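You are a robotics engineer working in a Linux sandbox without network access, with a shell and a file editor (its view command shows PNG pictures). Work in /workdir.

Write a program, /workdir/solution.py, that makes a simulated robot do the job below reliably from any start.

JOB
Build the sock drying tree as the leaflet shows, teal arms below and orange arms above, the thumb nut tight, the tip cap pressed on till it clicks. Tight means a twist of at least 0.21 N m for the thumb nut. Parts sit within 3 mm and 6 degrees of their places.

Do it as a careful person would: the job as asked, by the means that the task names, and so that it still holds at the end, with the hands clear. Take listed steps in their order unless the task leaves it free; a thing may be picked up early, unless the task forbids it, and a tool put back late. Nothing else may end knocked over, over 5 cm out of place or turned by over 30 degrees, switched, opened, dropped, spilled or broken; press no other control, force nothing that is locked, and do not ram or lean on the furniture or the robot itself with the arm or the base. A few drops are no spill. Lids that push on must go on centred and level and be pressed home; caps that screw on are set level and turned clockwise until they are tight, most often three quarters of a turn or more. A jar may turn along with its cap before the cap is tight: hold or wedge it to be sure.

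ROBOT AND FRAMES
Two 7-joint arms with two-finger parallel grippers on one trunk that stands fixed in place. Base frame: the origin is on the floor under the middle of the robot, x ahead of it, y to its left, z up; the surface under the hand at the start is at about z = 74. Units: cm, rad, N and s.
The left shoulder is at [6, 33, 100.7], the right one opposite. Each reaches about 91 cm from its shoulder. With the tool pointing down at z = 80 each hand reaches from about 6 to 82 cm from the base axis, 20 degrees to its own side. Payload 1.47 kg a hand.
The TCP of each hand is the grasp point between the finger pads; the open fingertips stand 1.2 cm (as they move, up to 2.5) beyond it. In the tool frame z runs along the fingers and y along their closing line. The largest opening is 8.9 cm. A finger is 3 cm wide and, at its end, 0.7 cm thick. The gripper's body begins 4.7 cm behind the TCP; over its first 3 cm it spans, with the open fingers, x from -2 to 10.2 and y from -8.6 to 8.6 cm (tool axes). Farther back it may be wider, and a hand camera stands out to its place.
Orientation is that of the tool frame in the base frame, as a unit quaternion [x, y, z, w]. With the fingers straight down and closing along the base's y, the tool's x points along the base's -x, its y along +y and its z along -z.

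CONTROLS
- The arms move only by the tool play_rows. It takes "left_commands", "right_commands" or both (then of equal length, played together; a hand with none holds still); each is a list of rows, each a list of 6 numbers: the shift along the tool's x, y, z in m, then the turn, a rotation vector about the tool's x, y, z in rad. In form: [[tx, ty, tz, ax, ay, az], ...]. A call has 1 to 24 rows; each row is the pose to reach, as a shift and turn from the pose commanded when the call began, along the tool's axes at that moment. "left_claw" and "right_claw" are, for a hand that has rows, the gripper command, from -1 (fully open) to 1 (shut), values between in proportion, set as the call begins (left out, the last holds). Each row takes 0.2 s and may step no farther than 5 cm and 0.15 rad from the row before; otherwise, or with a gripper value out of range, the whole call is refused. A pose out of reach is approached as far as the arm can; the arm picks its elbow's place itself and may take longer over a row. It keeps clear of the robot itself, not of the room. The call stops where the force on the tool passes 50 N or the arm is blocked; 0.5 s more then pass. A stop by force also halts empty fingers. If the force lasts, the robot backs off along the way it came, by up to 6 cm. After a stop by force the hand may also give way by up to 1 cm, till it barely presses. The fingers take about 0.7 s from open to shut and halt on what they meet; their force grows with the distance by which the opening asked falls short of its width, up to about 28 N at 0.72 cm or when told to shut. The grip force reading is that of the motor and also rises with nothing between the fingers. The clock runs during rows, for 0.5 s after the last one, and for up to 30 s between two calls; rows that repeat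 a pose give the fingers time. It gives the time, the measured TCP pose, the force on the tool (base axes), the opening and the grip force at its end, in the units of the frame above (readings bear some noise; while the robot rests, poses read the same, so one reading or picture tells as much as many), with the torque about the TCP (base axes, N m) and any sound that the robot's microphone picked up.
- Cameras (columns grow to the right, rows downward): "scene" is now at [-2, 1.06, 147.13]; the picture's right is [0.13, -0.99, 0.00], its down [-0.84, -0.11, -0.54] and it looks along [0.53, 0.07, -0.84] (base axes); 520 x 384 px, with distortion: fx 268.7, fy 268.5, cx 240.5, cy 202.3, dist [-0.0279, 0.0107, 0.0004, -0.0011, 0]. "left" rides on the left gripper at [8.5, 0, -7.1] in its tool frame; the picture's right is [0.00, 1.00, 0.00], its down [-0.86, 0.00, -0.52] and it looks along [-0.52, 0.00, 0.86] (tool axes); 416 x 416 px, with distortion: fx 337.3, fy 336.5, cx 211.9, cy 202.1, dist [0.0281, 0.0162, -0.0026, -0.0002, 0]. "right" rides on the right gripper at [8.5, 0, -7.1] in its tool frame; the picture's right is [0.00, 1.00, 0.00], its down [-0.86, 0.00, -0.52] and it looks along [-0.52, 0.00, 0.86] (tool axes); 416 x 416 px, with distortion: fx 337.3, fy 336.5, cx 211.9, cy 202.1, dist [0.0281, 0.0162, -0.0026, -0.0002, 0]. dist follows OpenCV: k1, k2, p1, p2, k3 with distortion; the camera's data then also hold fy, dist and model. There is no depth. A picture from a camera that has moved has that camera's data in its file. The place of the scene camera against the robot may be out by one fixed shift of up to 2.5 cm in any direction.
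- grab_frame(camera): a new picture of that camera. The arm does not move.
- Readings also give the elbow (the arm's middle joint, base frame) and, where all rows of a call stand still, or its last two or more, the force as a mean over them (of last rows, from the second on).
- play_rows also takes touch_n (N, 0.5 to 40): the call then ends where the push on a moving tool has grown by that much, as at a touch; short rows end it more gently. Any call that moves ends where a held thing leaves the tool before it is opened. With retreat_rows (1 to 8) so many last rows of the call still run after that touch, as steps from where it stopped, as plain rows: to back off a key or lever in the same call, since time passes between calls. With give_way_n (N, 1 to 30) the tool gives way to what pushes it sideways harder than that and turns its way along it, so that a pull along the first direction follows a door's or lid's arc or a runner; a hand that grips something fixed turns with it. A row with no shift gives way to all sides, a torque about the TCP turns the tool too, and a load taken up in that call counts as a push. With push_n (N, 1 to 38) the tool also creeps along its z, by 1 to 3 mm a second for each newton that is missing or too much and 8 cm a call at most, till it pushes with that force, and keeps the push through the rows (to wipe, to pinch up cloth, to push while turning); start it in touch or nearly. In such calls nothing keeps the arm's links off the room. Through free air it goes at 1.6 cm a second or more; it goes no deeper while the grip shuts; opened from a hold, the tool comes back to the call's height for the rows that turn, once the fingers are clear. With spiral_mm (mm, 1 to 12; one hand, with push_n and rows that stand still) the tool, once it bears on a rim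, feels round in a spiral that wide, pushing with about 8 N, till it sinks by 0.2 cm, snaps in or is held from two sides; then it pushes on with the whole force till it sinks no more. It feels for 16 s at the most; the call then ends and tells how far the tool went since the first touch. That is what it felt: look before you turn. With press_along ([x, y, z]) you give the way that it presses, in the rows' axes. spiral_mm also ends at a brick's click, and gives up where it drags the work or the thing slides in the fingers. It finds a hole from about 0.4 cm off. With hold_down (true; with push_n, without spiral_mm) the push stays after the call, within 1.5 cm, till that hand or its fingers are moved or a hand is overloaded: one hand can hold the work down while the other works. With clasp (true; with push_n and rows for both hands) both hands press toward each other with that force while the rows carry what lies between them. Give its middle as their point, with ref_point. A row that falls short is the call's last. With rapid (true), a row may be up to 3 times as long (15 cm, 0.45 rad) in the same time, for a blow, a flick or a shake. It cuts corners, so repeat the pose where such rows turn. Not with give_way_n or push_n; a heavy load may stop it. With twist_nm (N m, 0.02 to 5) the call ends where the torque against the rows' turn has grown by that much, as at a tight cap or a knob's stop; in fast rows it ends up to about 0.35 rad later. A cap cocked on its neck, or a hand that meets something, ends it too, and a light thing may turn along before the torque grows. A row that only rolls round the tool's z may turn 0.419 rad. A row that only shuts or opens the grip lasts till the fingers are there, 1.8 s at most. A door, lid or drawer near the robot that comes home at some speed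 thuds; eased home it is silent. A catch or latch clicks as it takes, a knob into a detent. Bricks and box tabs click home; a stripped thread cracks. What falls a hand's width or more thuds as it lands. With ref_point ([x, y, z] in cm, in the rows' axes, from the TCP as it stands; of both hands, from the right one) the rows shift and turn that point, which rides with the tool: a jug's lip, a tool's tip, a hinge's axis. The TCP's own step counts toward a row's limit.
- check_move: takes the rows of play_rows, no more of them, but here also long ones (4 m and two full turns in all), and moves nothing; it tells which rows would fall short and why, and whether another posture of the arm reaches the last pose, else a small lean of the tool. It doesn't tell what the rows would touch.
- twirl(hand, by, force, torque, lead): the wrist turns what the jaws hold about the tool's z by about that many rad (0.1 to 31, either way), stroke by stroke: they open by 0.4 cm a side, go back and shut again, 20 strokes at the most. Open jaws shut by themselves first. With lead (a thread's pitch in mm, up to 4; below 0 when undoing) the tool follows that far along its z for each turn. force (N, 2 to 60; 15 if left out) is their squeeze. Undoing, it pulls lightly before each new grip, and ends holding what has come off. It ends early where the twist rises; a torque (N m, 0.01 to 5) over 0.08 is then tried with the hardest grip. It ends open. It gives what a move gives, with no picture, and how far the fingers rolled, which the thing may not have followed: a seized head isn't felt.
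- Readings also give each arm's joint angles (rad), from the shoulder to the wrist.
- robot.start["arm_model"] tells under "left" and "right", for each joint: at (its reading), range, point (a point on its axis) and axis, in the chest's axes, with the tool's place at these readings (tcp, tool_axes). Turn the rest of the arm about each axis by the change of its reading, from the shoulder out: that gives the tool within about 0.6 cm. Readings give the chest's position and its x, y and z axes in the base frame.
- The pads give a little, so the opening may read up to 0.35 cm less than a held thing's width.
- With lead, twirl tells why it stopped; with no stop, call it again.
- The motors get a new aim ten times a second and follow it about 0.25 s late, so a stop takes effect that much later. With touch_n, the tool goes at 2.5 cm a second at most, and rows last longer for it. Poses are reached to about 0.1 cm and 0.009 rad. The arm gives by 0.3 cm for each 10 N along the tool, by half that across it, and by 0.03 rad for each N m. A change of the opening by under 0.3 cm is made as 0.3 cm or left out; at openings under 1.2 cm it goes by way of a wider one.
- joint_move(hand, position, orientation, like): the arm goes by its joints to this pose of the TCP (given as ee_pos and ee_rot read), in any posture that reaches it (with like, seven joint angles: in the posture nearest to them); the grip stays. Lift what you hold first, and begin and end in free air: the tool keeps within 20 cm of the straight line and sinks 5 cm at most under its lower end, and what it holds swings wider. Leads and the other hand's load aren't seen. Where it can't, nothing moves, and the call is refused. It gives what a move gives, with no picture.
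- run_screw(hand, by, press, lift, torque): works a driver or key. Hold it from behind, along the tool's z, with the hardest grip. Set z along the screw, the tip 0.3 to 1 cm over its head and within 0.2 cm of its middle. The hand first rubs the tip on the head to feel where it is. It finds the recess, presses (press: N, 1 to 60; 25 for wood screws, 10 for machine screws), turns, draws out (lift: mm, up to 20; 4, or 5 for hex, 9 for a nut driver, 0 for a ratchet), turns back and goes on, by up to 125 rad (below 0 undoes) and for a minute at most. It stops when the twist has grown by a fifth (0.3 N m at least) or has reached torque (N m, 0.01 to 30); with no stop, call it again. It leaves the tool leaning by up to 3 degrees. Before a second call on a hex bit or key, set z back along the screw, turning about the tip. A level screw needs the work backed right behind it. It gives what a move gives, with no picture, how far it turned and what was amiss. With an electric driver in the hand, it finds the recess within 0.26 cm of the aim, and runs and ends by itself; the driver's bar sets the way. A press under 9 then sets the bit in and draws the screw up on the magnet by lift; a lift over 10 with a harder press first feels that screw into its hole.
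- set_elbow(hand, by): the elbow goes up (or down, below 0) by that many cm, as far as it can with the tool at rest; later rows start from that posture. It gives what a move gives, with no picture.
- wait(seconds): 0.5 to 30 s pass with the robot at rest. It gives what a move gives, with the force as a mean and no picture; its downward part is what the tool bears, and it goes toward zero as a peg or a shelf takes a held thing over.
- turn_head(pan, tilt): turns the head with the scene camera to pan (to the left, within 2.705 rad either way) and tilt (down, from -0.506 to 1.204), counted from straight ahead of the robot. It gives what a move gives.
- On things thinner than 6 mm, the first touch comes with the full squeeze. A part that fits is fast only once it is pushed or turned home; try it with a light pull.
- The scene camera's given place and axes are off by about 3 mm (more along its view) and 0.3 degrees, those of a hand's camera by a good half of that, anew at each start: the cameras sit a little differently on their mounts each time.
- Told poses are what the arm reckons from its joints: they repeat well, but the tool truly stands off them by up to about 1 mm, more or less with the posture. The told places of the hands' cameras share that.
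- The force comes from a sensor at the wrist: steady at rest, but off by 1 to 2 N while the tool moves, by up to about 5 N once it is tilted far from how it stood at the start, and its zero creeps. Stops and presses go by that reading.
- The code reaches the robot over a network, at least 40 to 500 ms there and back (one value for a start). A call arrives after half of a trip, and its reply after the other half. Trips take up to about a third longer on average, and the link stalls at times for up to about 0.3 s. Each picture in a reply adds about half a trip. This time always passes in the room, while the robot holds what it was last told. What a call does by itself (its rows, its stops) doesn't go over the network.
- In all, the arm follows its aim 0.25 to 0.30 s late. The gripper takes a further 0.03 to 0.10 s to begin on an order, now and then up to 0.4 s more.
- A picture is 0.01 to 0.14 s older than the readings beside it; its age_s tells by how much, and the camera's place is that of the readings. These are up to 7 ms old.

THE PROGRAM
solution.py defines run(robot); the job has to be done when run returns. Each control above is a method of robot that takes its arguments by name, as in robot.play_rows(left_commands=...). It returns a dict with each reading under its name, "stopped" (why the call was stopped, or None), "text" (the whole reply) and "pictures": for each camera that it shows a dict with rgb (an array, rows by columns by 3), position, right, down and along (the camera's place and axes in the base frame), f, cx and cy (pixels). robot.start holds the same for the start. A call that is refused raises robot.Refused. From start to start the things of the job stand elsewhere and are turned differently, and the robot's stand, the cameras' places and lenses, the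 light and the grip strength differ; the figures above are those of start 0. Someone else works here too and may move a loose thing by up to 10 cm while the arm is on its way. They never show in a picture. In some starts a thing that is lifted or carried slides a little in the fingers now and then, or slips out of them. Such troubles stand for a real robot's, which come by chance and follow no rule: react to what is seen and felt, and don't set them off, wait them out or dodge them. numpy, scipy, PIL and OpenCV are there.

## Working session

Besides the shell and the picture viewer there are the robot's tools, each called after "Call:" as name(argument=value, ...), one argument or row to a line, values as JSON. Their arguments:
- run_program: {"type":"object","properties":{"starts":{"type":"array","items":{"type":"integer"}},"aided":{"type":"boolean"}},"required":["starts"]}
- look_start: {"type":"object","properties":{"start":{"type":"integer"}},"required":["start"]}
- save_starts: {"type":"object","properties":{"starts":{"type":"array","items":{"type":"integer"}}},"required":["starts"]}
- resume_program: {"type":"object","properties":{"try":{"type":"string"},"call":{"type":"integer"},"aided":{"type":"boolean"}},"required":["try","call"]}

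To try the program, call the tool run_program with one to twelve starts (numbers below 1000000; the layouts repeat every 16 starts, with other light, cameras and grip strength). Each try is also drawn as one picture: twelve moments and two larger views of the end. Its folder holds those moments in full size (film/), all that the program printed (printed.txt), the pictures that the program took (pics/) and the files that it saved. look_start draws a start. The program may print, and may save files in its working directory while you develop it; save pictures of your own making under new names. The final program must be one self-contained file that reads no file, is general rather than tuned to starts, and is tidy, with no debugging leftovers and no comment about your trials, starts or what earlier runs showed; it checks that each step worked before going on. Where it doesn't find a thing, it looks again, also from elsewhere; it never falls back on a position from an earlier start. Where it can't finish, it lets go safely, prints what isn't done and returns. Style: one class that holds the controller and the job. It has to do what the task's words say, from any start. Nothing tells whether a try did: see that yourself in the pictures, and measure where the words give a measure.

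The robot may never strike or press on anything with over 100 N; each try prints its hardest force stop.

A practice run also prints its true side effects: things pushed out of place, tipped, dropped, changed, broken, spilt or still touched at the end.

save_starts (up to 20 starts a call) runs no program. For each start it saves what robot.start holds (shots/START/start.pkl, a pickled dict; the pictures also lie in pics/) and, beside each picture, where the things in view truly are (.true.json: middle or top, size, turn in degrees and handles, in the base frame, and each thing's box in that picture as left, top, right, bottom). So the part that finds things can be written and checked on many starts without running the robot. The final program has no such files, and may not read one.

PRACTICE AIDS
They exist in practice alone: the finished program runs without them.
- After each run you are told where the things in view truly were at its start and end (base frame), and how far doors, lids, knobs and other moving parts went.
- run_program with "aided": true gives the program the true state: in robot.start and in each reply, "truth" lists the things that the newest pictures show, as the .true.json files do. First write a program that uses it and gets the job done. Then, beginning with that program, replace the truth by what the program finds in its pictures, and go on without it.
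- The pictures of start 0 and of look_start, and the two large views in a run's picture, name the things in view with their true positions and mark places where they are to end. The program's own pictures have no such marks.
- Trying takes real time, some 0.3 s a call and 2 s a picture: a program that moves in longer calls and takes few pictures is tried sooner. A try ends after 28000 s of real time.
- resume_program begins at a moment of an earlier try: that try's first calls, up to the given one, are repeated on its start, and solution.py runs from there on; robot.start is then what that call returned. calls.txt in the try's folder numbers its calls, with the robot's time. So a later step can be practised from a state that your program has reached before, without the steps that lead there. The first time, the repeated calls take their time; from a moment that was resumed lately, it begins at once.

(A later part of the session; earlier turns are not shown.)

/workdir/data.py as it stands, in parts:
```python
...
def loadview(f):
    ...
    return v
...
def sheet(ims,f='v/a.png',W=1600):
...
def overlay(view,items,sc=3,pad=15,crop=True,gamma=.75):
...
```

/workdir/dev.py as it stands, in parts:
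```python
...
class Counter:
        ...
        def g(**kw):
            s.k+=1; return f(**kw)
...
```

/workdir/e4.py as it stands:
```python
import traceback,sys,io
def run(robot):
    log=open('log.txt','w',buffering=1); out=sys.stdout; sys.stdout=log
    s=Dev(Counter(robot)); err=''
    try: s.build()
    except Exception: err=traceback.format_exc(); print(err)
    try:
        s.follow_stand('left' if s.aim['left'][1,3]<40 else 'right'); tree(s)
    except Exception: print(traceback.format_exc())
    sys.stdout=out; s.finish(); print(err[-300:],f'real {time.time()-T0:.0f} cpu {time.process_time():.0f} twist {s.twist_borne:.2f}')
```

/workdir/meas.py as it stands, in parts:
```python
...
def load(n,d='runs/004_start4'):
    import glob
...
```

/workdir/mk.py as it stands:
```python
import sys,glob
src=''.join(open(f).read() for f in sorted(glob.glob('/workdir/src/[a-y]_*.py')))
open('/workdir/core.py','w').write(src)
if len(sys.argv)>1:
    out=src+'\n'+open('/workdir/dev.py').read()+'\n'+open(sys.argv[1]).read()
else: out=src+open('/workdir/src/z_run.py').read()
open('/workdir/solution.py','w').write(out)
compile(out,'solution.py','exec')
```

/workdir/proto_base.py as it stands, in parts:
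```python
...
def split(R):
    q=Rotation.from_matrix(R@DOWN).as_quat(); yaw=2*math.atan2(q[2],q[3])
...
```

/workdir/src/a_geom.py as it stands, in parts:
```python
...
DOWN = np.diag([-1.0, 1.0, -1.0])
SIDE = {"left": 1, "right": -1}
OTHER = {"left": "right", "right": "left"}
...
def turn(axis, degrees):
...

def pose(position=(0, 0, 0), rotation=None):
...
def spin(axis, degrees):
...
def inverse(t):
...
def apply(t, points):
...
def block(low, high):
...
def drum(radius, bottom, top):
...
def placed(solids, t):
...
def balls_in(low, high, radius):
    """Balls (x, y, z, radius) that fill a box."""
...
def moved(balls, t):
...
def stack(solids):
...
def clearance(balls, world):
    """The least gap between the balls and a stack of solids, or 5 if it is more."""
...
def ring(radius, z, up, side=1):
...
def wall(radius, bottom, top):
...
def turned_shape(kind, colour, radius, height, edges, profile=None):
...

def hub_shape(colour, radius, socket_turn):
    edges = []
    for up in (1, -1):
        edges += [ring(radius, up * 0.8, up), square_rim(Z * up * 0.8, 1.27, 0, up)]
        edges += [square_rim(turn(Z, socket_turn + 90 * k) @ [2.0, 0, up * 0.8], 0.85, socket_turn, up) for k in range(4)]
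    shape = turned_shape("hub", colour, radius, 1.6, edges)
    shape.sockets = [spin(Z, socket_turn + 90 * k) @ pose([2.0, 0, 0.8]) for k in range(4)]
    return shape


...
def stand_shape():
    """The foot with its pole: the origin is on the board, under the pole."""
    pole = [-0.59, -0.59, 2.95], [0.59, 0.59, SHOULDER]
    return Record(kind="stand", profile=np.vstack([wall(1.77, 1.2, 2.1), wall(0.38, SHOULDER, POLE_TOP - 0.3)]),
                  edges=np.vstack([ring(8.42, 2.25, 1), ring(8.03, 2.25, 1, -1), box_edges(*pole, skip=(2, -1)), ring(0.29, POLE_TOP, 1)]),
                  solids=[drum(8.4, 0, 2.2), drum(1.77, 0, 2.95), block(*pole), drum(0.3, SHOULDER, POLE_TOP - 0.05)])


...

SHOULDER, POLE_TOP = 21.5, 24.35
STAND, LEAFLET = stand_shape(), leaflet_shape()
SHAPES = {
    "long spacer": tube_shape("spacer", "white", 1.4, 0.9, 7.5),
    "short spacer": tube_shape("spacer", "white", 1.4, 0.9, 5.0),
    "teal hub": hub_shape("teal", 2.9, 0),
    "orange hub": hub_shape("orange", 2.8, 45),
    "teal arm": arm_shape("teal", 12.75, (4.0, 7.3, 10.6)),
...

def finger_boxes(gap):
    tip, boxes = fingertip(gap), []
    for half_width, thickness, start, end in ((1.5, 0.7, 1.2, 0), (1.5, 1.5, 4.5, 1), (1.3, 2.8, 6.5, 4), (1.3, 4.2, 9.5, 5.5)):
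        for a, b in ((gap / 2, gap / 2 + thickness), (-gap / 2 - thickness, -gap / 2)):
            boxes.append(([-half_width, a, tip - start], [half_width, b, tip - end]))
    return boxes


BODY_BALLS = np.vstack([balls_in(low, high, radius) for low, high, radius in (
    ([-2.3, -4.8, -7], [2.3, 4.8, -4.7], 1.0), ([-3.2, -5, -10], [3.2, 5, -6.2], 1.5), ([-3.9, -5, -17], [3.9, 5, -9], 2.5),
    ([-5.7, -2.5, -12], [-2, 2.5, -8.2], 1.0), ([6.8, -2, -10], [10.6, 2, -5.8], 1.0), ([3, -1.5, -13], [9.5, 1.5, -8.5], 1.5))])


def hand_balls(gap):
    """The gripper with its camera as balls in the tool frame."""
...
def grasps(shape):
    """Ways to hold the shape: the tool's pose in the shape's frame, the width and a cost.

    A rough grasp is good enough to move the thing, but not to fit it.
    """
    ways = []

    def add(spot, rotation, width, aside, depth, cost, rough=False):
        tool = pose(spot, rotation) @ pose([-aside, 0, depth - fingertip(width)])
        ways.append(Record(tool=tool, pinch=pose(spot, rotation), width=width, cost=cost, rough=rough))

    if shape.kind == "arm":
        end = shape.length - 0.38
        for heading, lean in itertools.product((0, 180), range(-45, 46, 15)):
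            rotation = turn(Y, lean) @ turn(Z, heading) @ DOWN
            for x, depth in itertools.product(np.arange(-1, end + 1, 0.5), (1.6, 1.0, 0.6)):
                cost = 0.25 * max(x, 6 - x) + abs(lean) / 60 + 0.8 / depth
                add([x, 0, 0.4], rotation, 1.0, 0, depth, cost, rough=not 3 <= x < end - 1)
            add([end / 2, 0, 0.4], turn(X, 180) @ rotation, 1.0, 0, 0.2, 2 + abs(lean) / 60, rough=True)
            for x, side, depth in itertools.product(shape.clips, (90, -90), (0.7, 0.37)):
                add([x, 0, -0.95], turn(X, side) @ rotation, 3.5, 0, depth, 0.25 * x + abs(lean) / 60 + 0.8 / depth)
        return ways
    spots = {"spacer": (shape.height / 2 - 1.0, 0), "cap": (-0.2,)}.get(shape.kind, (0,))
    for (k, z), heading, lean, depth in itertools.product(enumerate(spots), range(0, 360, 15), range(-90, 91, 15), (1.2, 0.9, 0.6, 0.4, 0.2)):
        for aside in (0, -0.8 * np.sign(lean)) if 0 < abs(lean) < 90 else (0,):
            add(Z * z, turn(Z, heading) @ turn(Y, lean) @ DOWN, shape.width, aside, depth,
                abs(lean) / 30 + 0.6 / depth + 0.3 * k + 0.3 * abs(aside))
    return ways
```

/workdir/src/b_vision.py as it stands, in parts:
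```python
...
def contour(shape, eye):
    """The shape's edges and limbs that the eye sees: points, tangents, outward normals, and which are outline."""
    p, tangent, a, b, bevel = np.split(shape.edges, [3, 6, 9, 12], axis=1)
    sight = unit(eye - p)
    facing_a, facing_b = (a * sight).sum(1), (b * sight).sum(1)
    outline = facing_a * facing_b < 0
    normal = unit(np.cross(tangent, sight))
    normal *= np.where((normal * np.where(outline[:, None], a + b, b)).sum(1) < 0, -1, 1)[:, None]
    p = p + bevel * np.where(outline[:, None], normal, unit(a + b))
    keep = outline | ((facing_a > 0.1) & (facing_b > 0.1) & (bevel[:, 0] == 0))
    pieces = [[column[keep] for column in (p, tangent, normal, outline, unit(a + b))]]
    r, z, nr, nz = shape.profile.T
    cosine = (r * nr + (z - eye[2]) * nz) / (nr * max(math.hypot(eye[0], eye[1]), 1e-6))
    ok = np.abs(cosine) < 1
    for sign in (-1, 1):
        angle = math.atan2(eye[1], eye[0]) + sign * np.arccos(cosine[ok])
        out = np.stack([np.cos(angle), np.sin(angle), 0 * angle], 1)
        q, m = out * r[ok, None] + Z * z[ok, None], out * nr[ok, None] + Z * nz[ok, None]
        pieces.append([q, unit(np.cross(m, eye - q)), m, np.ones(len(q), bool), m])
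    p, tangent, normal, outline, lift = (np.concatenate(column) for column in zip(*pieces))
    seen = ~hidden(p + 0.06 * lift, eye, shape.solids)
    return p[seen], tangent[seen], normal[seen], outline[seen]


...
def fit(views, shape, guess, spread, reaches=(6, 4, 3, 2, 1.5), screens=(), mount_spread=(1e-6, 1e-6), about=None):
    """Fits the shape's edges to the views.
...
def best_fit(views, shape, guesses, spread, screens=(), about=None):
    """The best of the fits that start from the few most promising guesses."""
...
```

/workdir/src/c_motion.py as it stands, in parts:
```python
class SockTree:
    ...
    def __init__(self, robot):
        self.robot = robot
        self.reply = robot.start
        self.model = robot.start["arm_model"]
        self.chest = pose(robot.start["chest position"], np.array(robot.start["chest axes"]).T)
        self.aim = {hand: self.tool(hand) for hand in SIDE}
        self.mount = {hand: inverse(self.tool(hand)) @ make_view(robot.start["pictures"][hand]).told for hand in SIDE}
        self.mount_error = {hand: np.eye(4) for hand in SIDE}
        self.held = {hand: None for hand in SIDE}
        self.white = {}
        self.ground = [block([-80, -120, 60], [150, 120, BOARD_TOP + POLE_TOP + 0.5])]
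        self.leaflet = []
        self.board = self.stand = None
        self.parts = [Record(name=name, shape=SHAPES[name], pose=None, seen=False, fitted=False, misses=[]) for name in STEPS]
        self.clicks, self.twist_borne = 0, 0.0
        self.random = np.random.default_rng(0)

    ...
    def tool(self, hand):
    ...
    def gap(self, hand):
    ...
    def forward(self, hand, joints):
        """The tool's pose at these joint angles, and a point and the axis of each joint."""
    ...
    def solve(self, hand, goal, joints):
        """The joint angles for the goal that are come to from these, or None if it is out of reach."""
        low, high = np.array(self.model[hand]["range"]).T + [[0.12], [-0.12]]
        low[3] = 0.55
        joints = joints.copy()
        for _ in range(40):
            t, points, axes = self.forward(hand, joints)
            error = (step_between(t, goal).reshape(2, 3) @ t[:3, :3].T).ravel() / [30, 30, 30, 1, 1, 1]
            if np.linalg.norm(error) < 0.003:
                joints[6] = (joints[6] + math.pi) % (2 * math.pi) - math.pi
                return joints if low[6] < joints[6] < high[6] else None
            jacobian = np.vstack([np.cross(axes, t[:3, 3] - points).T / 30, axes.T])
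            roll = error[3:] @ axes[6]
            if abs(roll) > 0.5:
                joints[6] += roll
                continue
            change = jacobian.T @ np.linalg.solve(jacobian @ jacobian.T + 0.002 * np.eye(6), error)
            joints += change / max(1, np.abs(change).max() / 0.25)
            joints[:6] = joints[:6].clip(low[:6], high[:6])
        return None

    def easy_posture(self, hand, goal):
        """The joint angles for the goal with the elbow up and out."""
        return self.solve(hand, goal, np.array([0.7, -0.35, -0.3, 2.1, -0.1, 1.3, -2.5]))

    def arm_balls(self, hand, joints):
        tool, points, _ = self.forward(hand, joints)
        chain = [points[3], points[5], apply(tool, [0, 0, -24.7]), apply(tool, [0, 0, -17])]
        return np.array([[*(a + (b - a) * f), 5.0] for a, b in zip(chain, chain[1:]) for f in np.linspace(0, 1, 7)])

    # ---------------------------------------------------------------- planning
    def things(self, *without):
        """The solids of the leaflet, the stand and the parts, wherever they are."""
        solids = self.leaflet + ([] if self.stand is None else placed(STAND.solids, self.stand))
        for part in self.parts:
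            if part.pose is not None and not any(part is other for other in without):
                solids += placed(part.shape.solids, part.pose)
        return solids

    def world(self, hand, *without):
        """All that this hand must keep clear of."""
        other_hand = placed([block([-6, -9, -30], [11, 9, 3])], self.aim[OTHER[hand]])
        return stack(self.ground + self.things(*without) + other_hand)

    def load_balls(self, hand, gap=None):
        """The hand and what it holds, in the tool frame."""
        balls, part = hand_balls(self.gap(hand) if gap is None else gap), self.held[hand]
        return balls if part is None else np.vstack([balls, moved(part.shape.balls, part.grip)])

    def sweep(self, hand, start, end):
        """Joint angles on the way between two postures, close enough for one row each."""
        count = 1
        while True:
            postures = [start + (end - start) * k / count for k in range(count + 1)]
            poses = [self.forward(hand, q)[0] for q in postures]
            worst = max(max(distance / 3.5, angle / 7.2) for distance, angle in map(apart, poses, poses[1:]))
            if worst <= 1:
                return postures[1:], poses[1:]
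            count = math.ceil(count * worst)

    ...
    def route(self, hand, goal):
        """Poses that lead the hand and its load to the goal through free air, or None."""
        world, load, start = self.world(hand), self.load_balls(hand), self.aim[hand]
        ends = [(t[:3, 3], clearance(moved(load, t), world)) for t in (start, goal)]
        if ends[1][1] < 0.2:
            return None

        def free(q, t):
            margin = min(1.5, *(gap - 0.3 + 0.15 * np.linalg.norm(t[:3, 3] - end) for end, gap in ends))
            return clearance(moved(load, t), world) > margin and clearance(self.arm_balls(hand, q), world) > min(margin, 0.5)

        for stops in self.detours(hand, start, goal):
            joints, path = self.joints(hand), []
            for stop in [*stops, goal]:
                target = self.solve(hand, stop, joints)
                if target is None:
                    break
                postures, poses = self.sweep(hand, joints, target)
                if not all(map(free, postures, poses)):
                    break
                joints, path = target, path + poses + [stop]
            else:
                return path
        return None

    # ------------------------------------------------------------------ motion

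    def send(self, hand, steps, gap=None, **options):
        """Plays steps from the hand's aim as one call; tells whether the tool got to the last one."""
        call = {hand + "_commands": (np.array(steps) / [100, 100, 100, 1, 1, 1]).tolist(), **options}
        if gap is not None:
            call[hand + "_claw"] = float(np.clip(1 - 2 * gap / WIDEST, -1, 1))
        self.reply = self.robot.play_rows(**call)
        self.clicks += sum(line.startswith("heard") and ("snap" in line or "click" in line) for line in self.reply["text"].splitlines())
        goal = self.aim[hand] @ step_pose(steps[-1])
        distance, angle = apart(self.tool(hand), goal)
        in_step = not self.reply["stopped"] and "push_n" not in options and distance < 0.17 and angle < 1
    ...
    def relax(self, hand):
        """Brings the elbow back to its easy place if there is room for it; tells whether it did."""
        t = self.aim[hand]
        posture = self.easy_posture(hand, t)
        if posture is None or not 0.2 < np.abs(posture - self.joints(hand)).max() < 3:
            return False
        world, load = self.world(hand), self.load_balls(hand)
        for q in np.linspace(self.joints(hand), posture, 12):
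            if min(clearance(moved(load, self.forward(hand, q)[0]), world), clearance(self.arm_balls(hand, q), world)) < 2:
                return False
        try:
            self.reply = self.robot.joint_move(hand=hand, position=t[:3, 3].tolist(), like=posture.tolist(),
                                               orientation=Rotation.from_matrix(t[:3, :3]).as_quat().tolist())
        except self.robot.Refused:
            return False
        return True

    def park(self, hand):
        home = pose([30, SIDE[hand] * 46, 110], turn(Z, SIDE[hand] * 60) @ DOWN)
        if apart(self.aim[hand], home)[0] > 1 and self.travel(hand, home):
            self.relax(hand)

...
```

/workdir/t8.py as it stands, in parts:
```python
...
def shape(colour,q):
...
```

```bash
cd /workdir && python3 - <<'E'
import re
s=open('src/b_vision.py').read()
s=s.replace("""    keep = outline | ((facing_a > 0.1) & (facing_b > 0.1) & (bevel[:, 0] == 0))
""","""    keep = outline | ((facing_a > 0.1) & (facing_b > 0.1) & (bevel[:, 0] == 0))
    keep &= np.abs((tangent * sight).sum(1)) < 0.93
""")
open('src/b_vision.py','w').write(s)
E
python3 mk.py e4.py; cat > t10.py <<'E'
from data import *
import sys
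rows=[]
for n in sys.argv[1:]:
  fs=sorted(glob.glob(f'runs/{n}/*.pkl')); prev=None
  for i,f in enumerate(fs):
    p=pickle.load(open(f,'rb'))
    if not p['held']: prev=None; continue
    v=loadview(f); name,grip=p['held']; sh=SHAPES[name]
    if prev is None: g0=grip
    prev=1; grip=g0
    G=min(grasps(sh),key=lambda g:np.abs(inverse(g.tool)-grip).sum())
    pinch=inverse(G.tool)@G.pinch
    slides = list(itertools.product((0, -0.35, 0.35, -0.7, 0.7), (0, -0.3, 0.3, 0.6, 0.9, 1.2), (0, -4, 4, -9, 9, -15, 15)))
    guesses = [v.tool @ pose([x, 0, z]) @ pinch @ spin(Y, a) @ inverse(pinch) @ grip for x, z, a in slides]
    sp=[0.15, 0.05, 0.1, 0.3, 2, 2 if sh.kind=='hub' else .2]
    rs=[fit([v],sh,guesses[0],[.1,.05,.15,.3,2,sp[5]],(8,6,4,3,2,1.5),about=v.tool@pinch),fit([v],sh,guesses[0],[.1,.05,.15,.3,2,sp[5]],(3,2,2,1.5),about=v.tool@pinch),best_fit([v],sh,guesses,sp,about=v.tool@pinch)]
    cen=lambda t:apply(t,[sh.length/2-.31,0,-.94]) if sh.kind=='arm' else t[:3,3]
    T=[t for t in p['truth'] if all(w in t['name'] for w in name.split())]
    if not T: continue
    t=min(T,key=lambda t:np.linalg.norm(cen(guesses[0])-t['centre'])); tt=min(t['tilt'],180-t['tilt'])
    def err(P):
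        e=(cen(P)-t['centre'])@v.tool[:3,:3]; return [e[0],e[2],math.degrees(math.acos(min(1,abs(P[2,2]))))-tt]
    E=[err(guesses[0])]+[err(r.pose) for r in rs]
    if max(max(abs(e[0]),abs(e[1]),abs(e[2])/15) for e in E)>.2:
        print(f[13:-4],name[:8],' | '.join('%.2f %.2f %.0f'%tuple(e)+(' m%.2f n%d'%(r.match,r.count) if r else '') for e,r in zip(E,[None]+rs)))
    rows.append(E)
print(len(rows),np.sqrt((np.array(rows)**2).mean(0)))
E
python3 t10.py 026_start23 026_start17 026_start19 026_start16 | cut -c1-170
```

```text
t23/042_left teal arm -0.12 -0.44 -1 | -0.02 -0.23 -0 m0.55 n95 | 0.02 -0.47 -0 m0.57 n102 | 0.11 -0.14 -1 m0.82 n100
t23/047_left teal arm 0.12 -0.01 0 | -0.05 0.11 1 m0.84 n61 | 0.04 0.09 2 m0.89 n61 | -0.12 -0.16 5 m0.92 n53
t23/048_left teal arm 0.31 -0.07 3 | 0.07 0.16 0 m0.71 n62 | 0.15 0.22 1 m0.70 n61 | -0.01 -0.21 -2 m0.86 n51
t23/049_left teal arm 0.33 -0.13 -3 | 0.16 -0.00 0 m0.75 n63 | 0.16 0.00 0 m0.75 n63 | 0.59 -0.15 3 m0.84 n58
t23/050_left teal arm 0.25 -0.11 -3 | 0.06 0.07 1 m0.75 n63 | 0.06 0.06 1 m0.79 n62 | 0.01 -0.21 5 m0.88 n52
t23/051_left teal arm 0.34 -0.08 4 | 0.11 0.16 1 m0.77 n61 | 0.16 0.16 0 m0.80 n61 | 0.04 -0.15 -4 m0.93 n54
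t23/052_left teal arm 0.27 -0.08 -3 | 0.11 0.04 -0 m0.78 n63 | 0.11 0.04 -0 m0.78 n63 | 0.08 -0.13 2 m0.89 n55
t23/053_left teal arm 0.30 -0.06 -3 | 0.11 0.14 0 m0.76 n63 | 0.11 0.11 1 m0.79 n62 | 0.49 0.01 3 m0.89 n55
t23/054_left teal arm 0.36 -0.08 4 | 0.11 0.14 0 m0.77 n61 | 0.18 0.18 0 m0.69 n61 | 0.04 -0.22 -3 m0.90 n51
t23/055_left teal arm 0.28 -0.05 -4 | 0.12 0.10 -1 m0.78 n63 | 0.12 0.10 -1 m0.78 n63 | 0.07 -0.13 2 m0.89 n54
t23/056_left teal arm 0.27 -0.09 -3 | 0.14 0.22 -1 m0.55 n64 | 0.09 0.07 1 m0.84 n62 | 0.03 -0.21 5 m0.88 n52
t23/057_left teal arm 0.27 -0.03 4 | 0.09 0.18 0 m0.76 n62 | 0.09 0.18 0 m0.76 n62 | -0.18 0.06 -2 m0.92 n52
t23/073_left teal arm 0.09 -0.31 -2 | 0.06 -0.01 1 m0.89 n63 | -0.08 0.01 0 m0.83 n63 | 0.08 -0.05 0 m0.89 n63
t23/074_left teal arm 0.11 -0.33 -2 | 0.02 -0.00 1 m0.97 n62 | 0.02 -0.00 1 m0.97 n62 | 0.03 -0.03 1 m0.97 n62
t23/075_left teal arm 0.13 -0.28 2 | 0.03 0.08 -1 m0.90 n62 | 0.03 0.08 -1 m0.90 n62 | 0.04 0.05 -1 m0.92 n62
t23/076_left teal arm 0.14 -0.30 -2 | 0.11 0.02 1 m0.94 n63 | -0.03 0.01 -0 m0.83 n63 | 0.12 -0.01 0 m0.95 n63
t23/077_left teal arm 0.13 -0.28 -2 | 0.04 0.05 1 m0.97 n62 | 0.04 0.05 1 m0.97 n62 | 0.05 0.02 1 m0.98 n62
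t23/078_left teal arm 0.11 -0.28 2 | 0.02 0.08 -1 m0.92 n62 | 0.02 0.08 -1 m0.92 n62 | 0.03 0.05 -1 m0.92 n62
t23/079_left teal arm 0.10 -0.33 -2 | 0.07 -0.01 1 m0.92 n63 | 0.06 -0.03 0 m0.75 n63 | 0.09 -0.05 0 m0.92 n63
t23/080_left teal arm 0.11 -0.31 -2 | 0.03 0.03 1 m0.97 n62 | 0.03 0.03 1 m0.98 n62 | 0.04 -0.00 1 m0.98 n62
t23/081_left teal arm 0.17 -0.33 2 | 0.07 0.03 -1 m0.95 n62 | 0.07 0.03 -1 m0.95 n62 | 0.08 0.00 -1 m0.94 n62
t23/082_left teal arm 0.16 -0.32 -2 | 0.13 0.00 1 m0.89 n63 | 0.07 0.00 0 m0.76 n63 | 0.14 -0.03 0 m0.90 n63
t23/083_left teal arm 0.04 -0.33 -2 | -0.04 0.01 1 m0.97 n62 | -0.04 0.01 1 m0.97 n62 | -0.03 -0.02 1 m0.97 n62
t23/084_left teal arm 0.15 -0.26 3 | 0.06 0.09 -1 m0.98 n62 | 0.01 0.10 -1 m0.98 n62 | 0.07 0.06 -1 m0.98 n62
t23/088_left teal arm 0.07 0.04 -1 | 0.09 0.06 -0 m0.95 n59 | 0.09 0.06 -0 m0.95 n59 | 0.34 -0.04 0 m0.97 n58
t23/089_left teal arm 0.02 -0.06 0 | 0.03 0.01 -0 m0.86 n58 | 0.03 0.00 -0 m0.86 n58 | 0.29 -0.10 -1 m0.91 n58
t23/091_left teal arm -0.05 -0.20 -1 | -0.07 0.10 0 m0.95 n59 | -0.07 0.10 0 m0.93 n59 | -0.02 0.08 0 m0.95 n58
t23/096_left teal arm 0.18 -0.11 -1 | 0.17 -0.04 0 m0.90 n60 | 0.17 -0.04 0 m0.90 n60 | 0.58 -0.21 1 m0.98 n59
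t23/099_left teal arm 0.19 -0.11 0 | 0.20 -0.05 -1 m0.90 n60 | 0.20 -0.05 -1 m0.90 n60 | 0.21 -0.05 -1 m0.90 n60
t23/100_left teal arm 0.15 -0.10 -0 | 0.15 -0.02 -1 m0.83 n59 | 0.14 -0.02 -1 m0.83 n59 | 0.26 0.42 4 m0.88 n65
t23/102_left teal arm 0.20 -0.09 1 | 0.20 -0.02 -1 m0.88 n60 | 0.20 -0.02 -1 m0.88 n60 | 0.59 -0.18 -0 m0.97 n59
t23/104_left teal arm 0.16 -0.32 3 | 0.13 0.00 -1 m0.95 n60 | 0.14 -0.17 2 m0.53 n60 | 0.19 -0.02 -1 m0.93 n60
t23/105_left teal arm 0.16 -0.32 1 | 0.12 0.01 1 m0.90 n60 | 0.12 0.02 1 m0.90 n60 | 0.17 -0.01 1 m0.92 n60
t17/053_left teal arm 0.03 -0.11 0 | -0.01 0.15 1 m0.66 n50 | -0.04 0.09 1 m0.64 n47 | 0.22 0.43 2 m0.78 n46
t17/075_right orange h 0.06 -0.11 0 | 0.19 -0.18 1 m0.68 n161 | 0.19 -0.18 1 m0.68 n161 | 0.20 -0.18 1 m0.68 n161
t17/117_left tip cap 0.04 -0.33 -3 | 0.13 -0.18 -3 m0.80 n10 | 0.13 -0.18 -3 m0.80 n10 | 0.20 -0.27 -3 m0.89 n9
t19/043_left teal arm 0.21 -0.10 2 | 0.10 -0.03 -0 m1.00 n63 | 0.10 -0.00 0 m0.90 n63 | 0.10 -0.03 -0 m1.00 n63
t19/048_left teal arm 0.15 -0.54 -4 | 0.10 -0.06 0 m0.94 n65 | 0.18 -0.50 -4 m0.60 n65 | 0.13 -0.16 -0 m0.82 n65
t19/088_right orange h 0.14 -0.31 -2 | 0.26 -0.30 -1 m0.65 n154 | 0.26 -0.30 -1 m0.64 n154 | 0.26 -0.30 -1 m0.63 n154
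t19/137_right orange a -0.14 -0.13 -2 | -0.23 -0.16 0 m0.79 n76 | -0.05 -0.12 -1 m0.79 n76 | -0.28 -0.12 -0 m0.80 n76
t16/056_left teal arm 0.09 -0.08 -0 | 0.08 0.00 0 m0.80 n55 | 0.09 0.00 0 m0.80 n55 | 0.34 -0.09 1 m0.89 n54
t16/108_right orange a -0.05 0.06 -1 | -0.04 0.23 -1 m0.82 n68 | -0.04 0.22 -1 m0.68 n76 | -0.02 0.14 -0 m0.79 n76
99 [[0.13 0.17 1.61]
 [0.1  0.09 0.71]
 [0.1  0.11 0.86]
 [0.16 0.12 1.42]]
```

```bash
cd /workdir && python3 - <<'E'
from data import *
for t in json.load(open('shots/0/pics/000_scene.true.json'))['things']:
    if 'hub' in t['name'] or 'disc' in t['name']: print({k:v for k,v in t.items() if k!='box'})
ims=[]
for f in ('026_start17/075_right','026_start19/088_right','026_start17/073_right','026_start17/072_right'):
    v=loadview(f'runs/{f}.pkl'); p=v.saved
    t=[t for t in p['truth'] if t['name']=='orange hub'][0]
    for R in (2.8,2.85,2.9):
        sh=hub_shape('orange',R,45)
        g=v.tool@p['held'][1] if p['held'] else pose(t['centre'],turn(Z,t['yaw']))
        r=fit([v],sh,g,[.15,.15,.15,3,3,3] if p['held'] else [.15,.15,.15,20,20,5],(8,6,4,3,2,1.5)); print(f,R,r.match.round(2),r.count,r.pose[:3,3]-t['centre'],t['tilt'])
        if R==2.8: ims.append(overlay(v,[(sh,r.pose)],sc=2 if p['held'] else 3))
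sheet(ims,W=1700)
E
```

```text
{'name': 'teal hub', 'centre': [53.6, 40.8, 76.0], 'size': [5.8, 5.8, 1.6], 'yaw': 71.0, 'tilt': 0, 'foot_top_z': [75.2, 76.8]}
{'name': 'lock disc', 'centre': [54.3, 27.7, 76.3], 'size': [5.6, 5.6, 0.6], 'yaw': -90.0, 'tilt': 0, 'foot_top_z': [76.0, 76.6]}
{'name': 'orange hub', 'centre': [57.5, -37.7, 75.5], 'size': [5.6, 5.6, 1.6], 'yaw': 155.0, 'tilt': 15, 'foot_top_z': [73.8, 77.2]}
{'name': 'lock disc', 'centre': [54.3, -21.3, 76.3], 'size': [5.6, 5.6, 0.6], 'yaw': -90.0, 'tilt': 0, 'foot_top_z': [76.0, 76.6]}
026_start17/075_right 2.8 0.7 161 [0.21 0.04 0.2 ] 0
026_start17/075_right 2.85 0.84 158 [0.09 0.01 0.08] 0
026_start17/075_right 2.9 0.93 157 [-0.03 -0.02 -0.03] 0
026_start19/088_right 2.8 0.64 153 [0.23 0.17 0.33] 2
026_start19/088_right 2.85 0.83 151 [0.12 0.1  0.2 ] 2
026_start19/088_right 2.9 0.94 149 [0.   0.04 0.08] 2
026_start17/073_right 2.8 0.86 154 [ 0.17 -0.13  0.45] 0
026_start17/073_right 2.85 0.96 156 [ 0.09 -0.06  0.19] 0
026_start17/073_right 2.9 0.98 161 [ 0.01  0.02 -0.08] 0
026_start17/072_right 2.8 0.87 155 [0.18 0.27 0.47] 0
026_start17/072_right 2.85 0.99 156 [0.13 0.11 0.24] 0
026_start17/072_right 2.9 0.99 157 [ 0.07 -0.05  0.01] 0
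```

View /workdir/v/a.png

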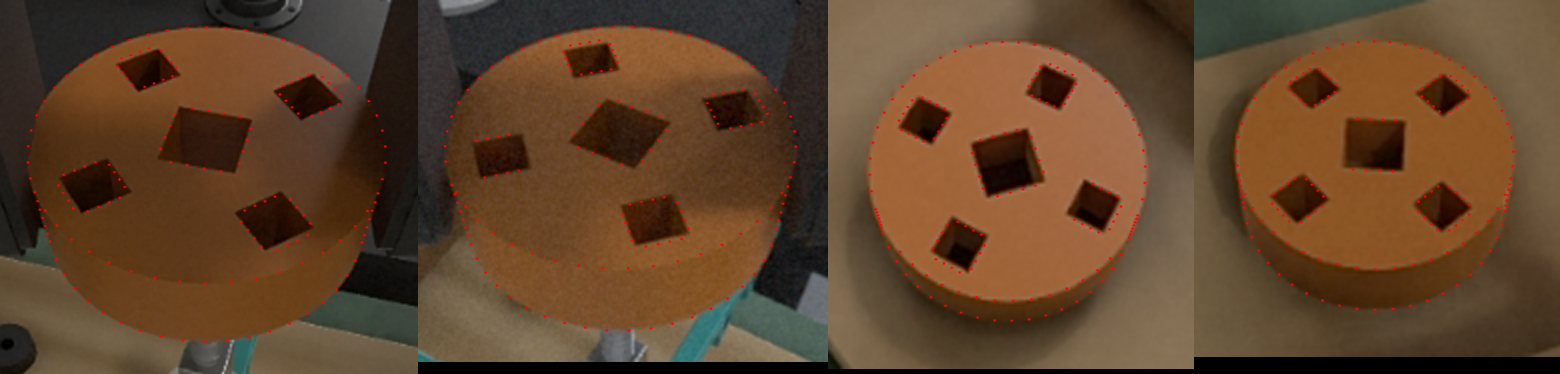

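```bash
cd /workdir && cp -r src src_bak2 && python3 - <<'E'
def sub(f,pairs):
    s=open(f).read()
    for a,b in pairs:
        assert s.count(a)==1,(f,a,s.count(a))
        s=s.replace(a,b)
    open(f,'w').write(s)
sub('src/a_geom.py',[
('''def hub_shape(colour, radius, socket_turn):
    edges = []
    for up in (1, -1):
        edges += [ring(radius, up * 0.8, up),''','''def hub_shape(colour, socket_turn):
    edges = []
    for up in (1, -1):
        edges += [ring(2.9, up * 0.8, up),'''),
('turned_shape("hub", colour, radius, 1.6, edges)','turned_shape("hub", colour, 2.9, 1.6, edges)'),
('hub_shape("teal", 2.9, 0)','hub_shape("teal", 0)'),('hub_shape("orange", 2.8, 45)','hub_shape("orange", 45)'),
('''    return Record(kind="stand", profile=np.vstack([wall(1.77, 1.2, 2.1), wall(0.38, SHOULDER, POLE_TOP - 0.3)]),
''','''    rim = [s for a in range(0, 360, 18) for s in placed([block([8.0, -1.33, 0], [8.4, 1.33, 2.2])], spin(Z, a))]
    return Record(kind="stand", profile=wall(0.38, SHOULDER, POLE_TOP - 0.3),
'''),
('solids=[drum(8.4, 0, 2.2), drum(1.77, 0, 2.95), block(*pole), drum(0.3, SHOULDER, POLE_TOP - 0.05)])','solids=[drum(8.4, 0, TRAY_FLOOR), *rim, drum(1.77, 0, 2.95), block(*pole), drum(0.3, SHOULDER, POLE_TOP - 0.05)])'),
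('''SHOULDER, POLE_TOP = 21.5, 24.35
''','''TRAY_FLOOR, SHOULDER, POLE_TOP = 1.0, 21.5, 24.35
# The walls to the right of the table and behind it, from the middle of the foot, with room to spare.
WALLS = [block([-120, -100, -75], [90, -64, 120]), block([54, -100, -75], [90, 120, 120])]
'''),
('''def finger_boxes(gap):
    tip, boxes''','''def finger_boxes(gap):
    """The lower and upper corners of the boxes that the fingers fill, in the tool frame."""
    tip, boxes'''),
('''BODY_BALLS = np.vstack([balls_in(low, high, radius) for low, high, radius in (
    ([-2.3, -4.8, -7], [2.3, 4.8, -4.7], 1.0), ([-3.2, -5, -10], [3.2, 5, -6.2], 1.5), ([-3.9, -5, -17], [3.9, 5, -9], 2.5),
    ([-5.7, -2.5, -12], [-2, 2.5, -8.2], 1.0), ([6.8, -2, -10], [10.6, 2, -5.8], 1.0), ([3, -1.5, -13], [9.5, 1.5, -8.5], 1.5))])
''','''# The gripper's body and camera: boxes in the tool frame, each with the radius of its corners.
BODY = [([-2.3, -4.8, -7], [2.3, 4.8, -4.7], 1.0), ([-3.2, -5, -10], [3.2, 5, -6.2], 1.5), ([-3.9, -5, -17], [3.9, 5, -9], 2.5),
        ([-5.7, -2.5, -12], [-2, 2.5, -8.2], 1.0), ([6.8, -2, -10], [10.6, 2, -5.8], 1.0), ([3, -1.5, -13], [9.5, 1.5, -8.5], 1.5)]
BODY_BALLS = np.vstack([balls_in(*box) for box in BODY])


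def hand_solids(gap):
    """The gripper with its camera and the wrist as solids in the tool frame."""
    return [block(*box[:2]) for box in finger_boxes(gap) + BODY] + [drum(6, -33, -17)]
'''),
('''        for heading, lean in itertools.product((0, 180), range(-45, 46, 15)):
            rotation = turn(Y, lean) @ turn(Z, heading) @ DOWN
            for x, depth in itertools.product(np.arange(-1, end + 1, 0.5), (1.6, 1.0, 0.6)):
                cost = 0.25 * max(x, 6 - x) + abs(lean) / 60 + 0.8 / depth
                add([x, 0, 0.4], rotation, 1.0, 0, depth, cost, rough=not 3 <= x < end - 1)
            add([end / 2, 0, 0.4], turn(X, 180) @ rotation, 1.0, 0, 0.2, 2 + abs(lean) / 60, rough=True)
            for x, side, depth in itertools.product(shape.clips, (90, -90), (0.7, 0.37)):
                add([x, 0, -0.95], turn(X, side) @ rotation, 3.5, 0, depth, 0.25 * x + abs(lean) / 60 + 0.8 / depth)
        return ways
''','''        # Seen from the side: the places, the middles and the widths of the clips, the peg and the bare ends of the bar.
        spans = [(x, -0.95, 3.5, 0.25 * (end - x)) for x in shape.clips] + [(0, -0.3, 2.2, 2.5), (end - 0.5, 0.4, 0.8, 3.0)]
        for heading, lean in itertools.product((0, 180), range(-60, 61, 15)):
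            rotation = turn(Z, heading) @ turn(Y, lean) @ DOWN
            for x, depth in itertools.product(np.arange(-1, end + 1, 0.5), (1.6, 1.0, 0.6)):
                cost = 0.25 * max(x, 6 - x) + abs(lean) / 60 + 0.8 / depth
                add([x, 0, 0.4], rotation, 1.0, 0, depth, cost, rough=not 3 <= x < end - 1)
            for aside, depth in itertools.product((0, 1.0, -1.0), (0.7, 0.37, 0.15)):
                cost = abs(lean) / 60 + 0.3 * abs(aside) + 0.3 / depth
                for (x, z, width, price), side in itertools.product(spans, (90, -90)):
                    add([x, 0, z], turn(X, side) @ rotation, width, aside, depth, cost + price, rough=True)
                for x in np.arange(end - 1, 0, -1.5):
                    add([x, 0, 0.3], turn(X, 180) @ rotation, 1.0, aside, depth, cost + 0.25 * (end - x), rough=True)
        return ways
'''),
('(1.2, 0.9, 0.6, 0.4, 0.2)):','(1.2, 0.9, 0.6, 0.4, 0.18)):'),
])
sub('src/c_motion.py',[
('''        self.leaflet = []
''','''        self.room = [s for hand in SIDE for s in placed([drum(9, -40, 11)], self.chest @ pose(self.model[hand]["point"][0]))]
        self.leaflet = []
'''),
('''        low[3] = 0.55
''','''        low[3], high[3] = 0.55, 2.7
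'''),
('''        """The joint angles for the goal with the elbow up and out."""
        return self.solve(hand, goal, np.array([0.7, -0.35, -0.3, 2.1, -0.1, 1.3, -2.5]))
''','''        """The joint angles for the goal with the elbow up."""
        model = self.model[hand]
        x, y, _ = apply(inverse(self.chest) @ goal, [0, 0, -24.7]) - model["point"][0]
        return self.solve(hand, goal, np.array([math.atan2(y, max(x, 10)) * model["axis"][0][2], -0.2, 0, 2.0, 0, 1.35, -2.5]))
'''),
('''        return np.array([[*(a + (b - a) * f), 5.0] for a, b in zip(chain, chain[1:]) for f in np.linspace(0, 1, 7)])
''','''        links = [[*(a + (b - a) * f), 5.0] for a, b in zip(chain, chain[1:]) for f in np.linspace(0, 1, 7)]
        return np.array([[*points[3], 11.0], *links])
'''),
('''        """The solids of the leaflet, the stand and the parts, wherever they are."""
        solids = self.leaflet + ([] if self.stand is None else placed(STAND.solids, self.stand))
''','''        """The solids of the stand, the leaflet and the parts, wherever they are."""
        solids = ([] if self.stand is None else placed(STAND.solids, self.stand)) + self.leaflet
'''),
('''    def world(self, hand, *without):
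        """All that this hand must keep clear of."""
        other_hand = placed([block([-6, -9, -30], [11, 9, 3])], self.aim[OTHER[hand]])
        return stack(self.ground + self.things(*without) + other_hand)

    def load_balls(self, hand, gap=None):
        """The hand and what it holds, in the tool frame."""
        balls, part = hand_balls(self.gap(hand) if gap is None else gap), self.held[hand]
''','''    def screens(self, part):
        """All that may hide the part in a picture or be taken for it. The tray's floor is taken only for grey and white."""
        return self.things(part)[0 if part.shape.colour in ("grey", "white") else 1:]

    def world(self, hand, *without):
        """All that this hand must keep clear of."""
        other, part = OTHER[hand], self.held[OTHER[hand]]
        load = [] if part is None or part.pose is not None else placed(part.shape.solids, part.grip)
        return stack(self.ground + self.room + self.things(*without) + placed(hand_solids(self.gap(other)) + load, self.aim[other]))

    def load_balls(self, hand):
        """The hand and what it holds, in the tool frame."""
        balls, part = hand_balls(self.gap(hand)), self.held[hand]
'''),
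('''                joints, path = target, path + poses + [stop]
            else:
                return path
        return None
''','''                joints, path = target, path + poses + [stop]
            else:
                if self.arm_follows(hand, path, world):
                    return path
        return None

    def arm_follows(self, hand, path, world):
        """Tells whether the arm stays clear in the postures that it drifts to when it follows the path pose by pose."""
        joints = self.joints(hand)
        least = min(0, clearance(self.arm_balls(hand, joints), world) - 0.3)
        for t in path:
            joints = self.solve(hand, t, joints)
            if joints is None or clearance(self.arm_balls(hand, joints), world) < least:
                return False
        return True
'''),
('''        def free(q, t):
            margin = min(1.5, *(gap - 0.3 + 0.15 * np.linalg.norm(t[:3, 3] - end) for end, gap in ends))
            return clearance(moved(load, t), world) > margin and clearance(self.arm_balls(hand, q), world) > min(margin, 0.5)
''','''        def free(t):
            margin = min(1.5, *(gap - 0.3 + 0.15 * np.linalg.norm(t[:3, 3] - end) for end, gap in ends))
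            return clearance(moved(load, t), world) > margin
'''),
('''                postures, poses = self.sweep(hand, joints, target)
                if not all(map(free, postures, poses)):
''','''                poses = self.sweep(hand, joints, target)
                if not all(map(free, poses)):
'''),
('''        """Joint angles on the way between two postures, close enough for one row each."""
        count = 1
        while True:
            postures = [start + (end - start) * k / count for k in range(count + 1)]
            poses = [self.forward(hand, q)[0] for q in postures]
''','''        """The tool's poses on the way between two postures, close enough for one row each."""
        count = 1
        while True:
            poses = [self.forward(hand, q)[0] for q in np.linspace(start, end, count + 1)]
'''),
('return postures[1:], poses[1:]','return poses[1:]'),
('''            if min(clearance(moved(load, self.forward(hand, q)[0]), world), clearance(self.arm_balls(hand, q), world)) < 2:
''','''            if clearance(moved(load, self.forward(hand, q)[0]), world) < 2 or clearance(self.arm_balls(hand, q), world) < -2:
'''),
('home = pose([30, SIDE[hand] * 46, 110],','home = pose([40, SIDE[hand] * 42, 112],'),
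])
E
grep -n "things(\|self.ground" src/d_setup.py src/e_job.py src/f_build.py | cut -c1-170
```

```text
src/d_setup.py:54:        self.ground = placed(board_solids(), self.stand)
src/d_setup.py:61:            self.ground = placed(board_solids(), self.board)
src/d_setup.py:81:                images = [evidence(view, part.shape.colour, self.things(part) + self.ground[2:]) for view in views]
src/d_setup.py:100:        screens = self.things(part)
src/d_setup.py:101:        found = search(views, part.shape, np.subtract(middle, reach), np.add(middle, reach), floor, screens, stack(self.ground + screens))
src/e_job.py:21:        obstacles, options = stack(self.ground[2:] + self.things(part)), []
src/e_job.py:27:            if np.linalg.norm(balls[:, :2] - self.stand[:2, 3], axis=1).min() > 16 and clearance(balls, stack(self.ground[1:2])) < 0.1:
src/e_job.py:66:        world, obstacles = stack(self.ground + self.things(part)), stack(self.things(part))
src/e_job.py:150:        screens, view = self.things(part), self.look(hand)
src/f_build.py:52:        views, screens = [self.look(hand)], self.things(part)
src/f_build.py:105:                result = fit(views, arm.shape, arm.pose, [0.1, 0.1, 0.1, 1, 3, 3], (10, 6, 4, 3, 2, 1.5), self.things(arm))
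```

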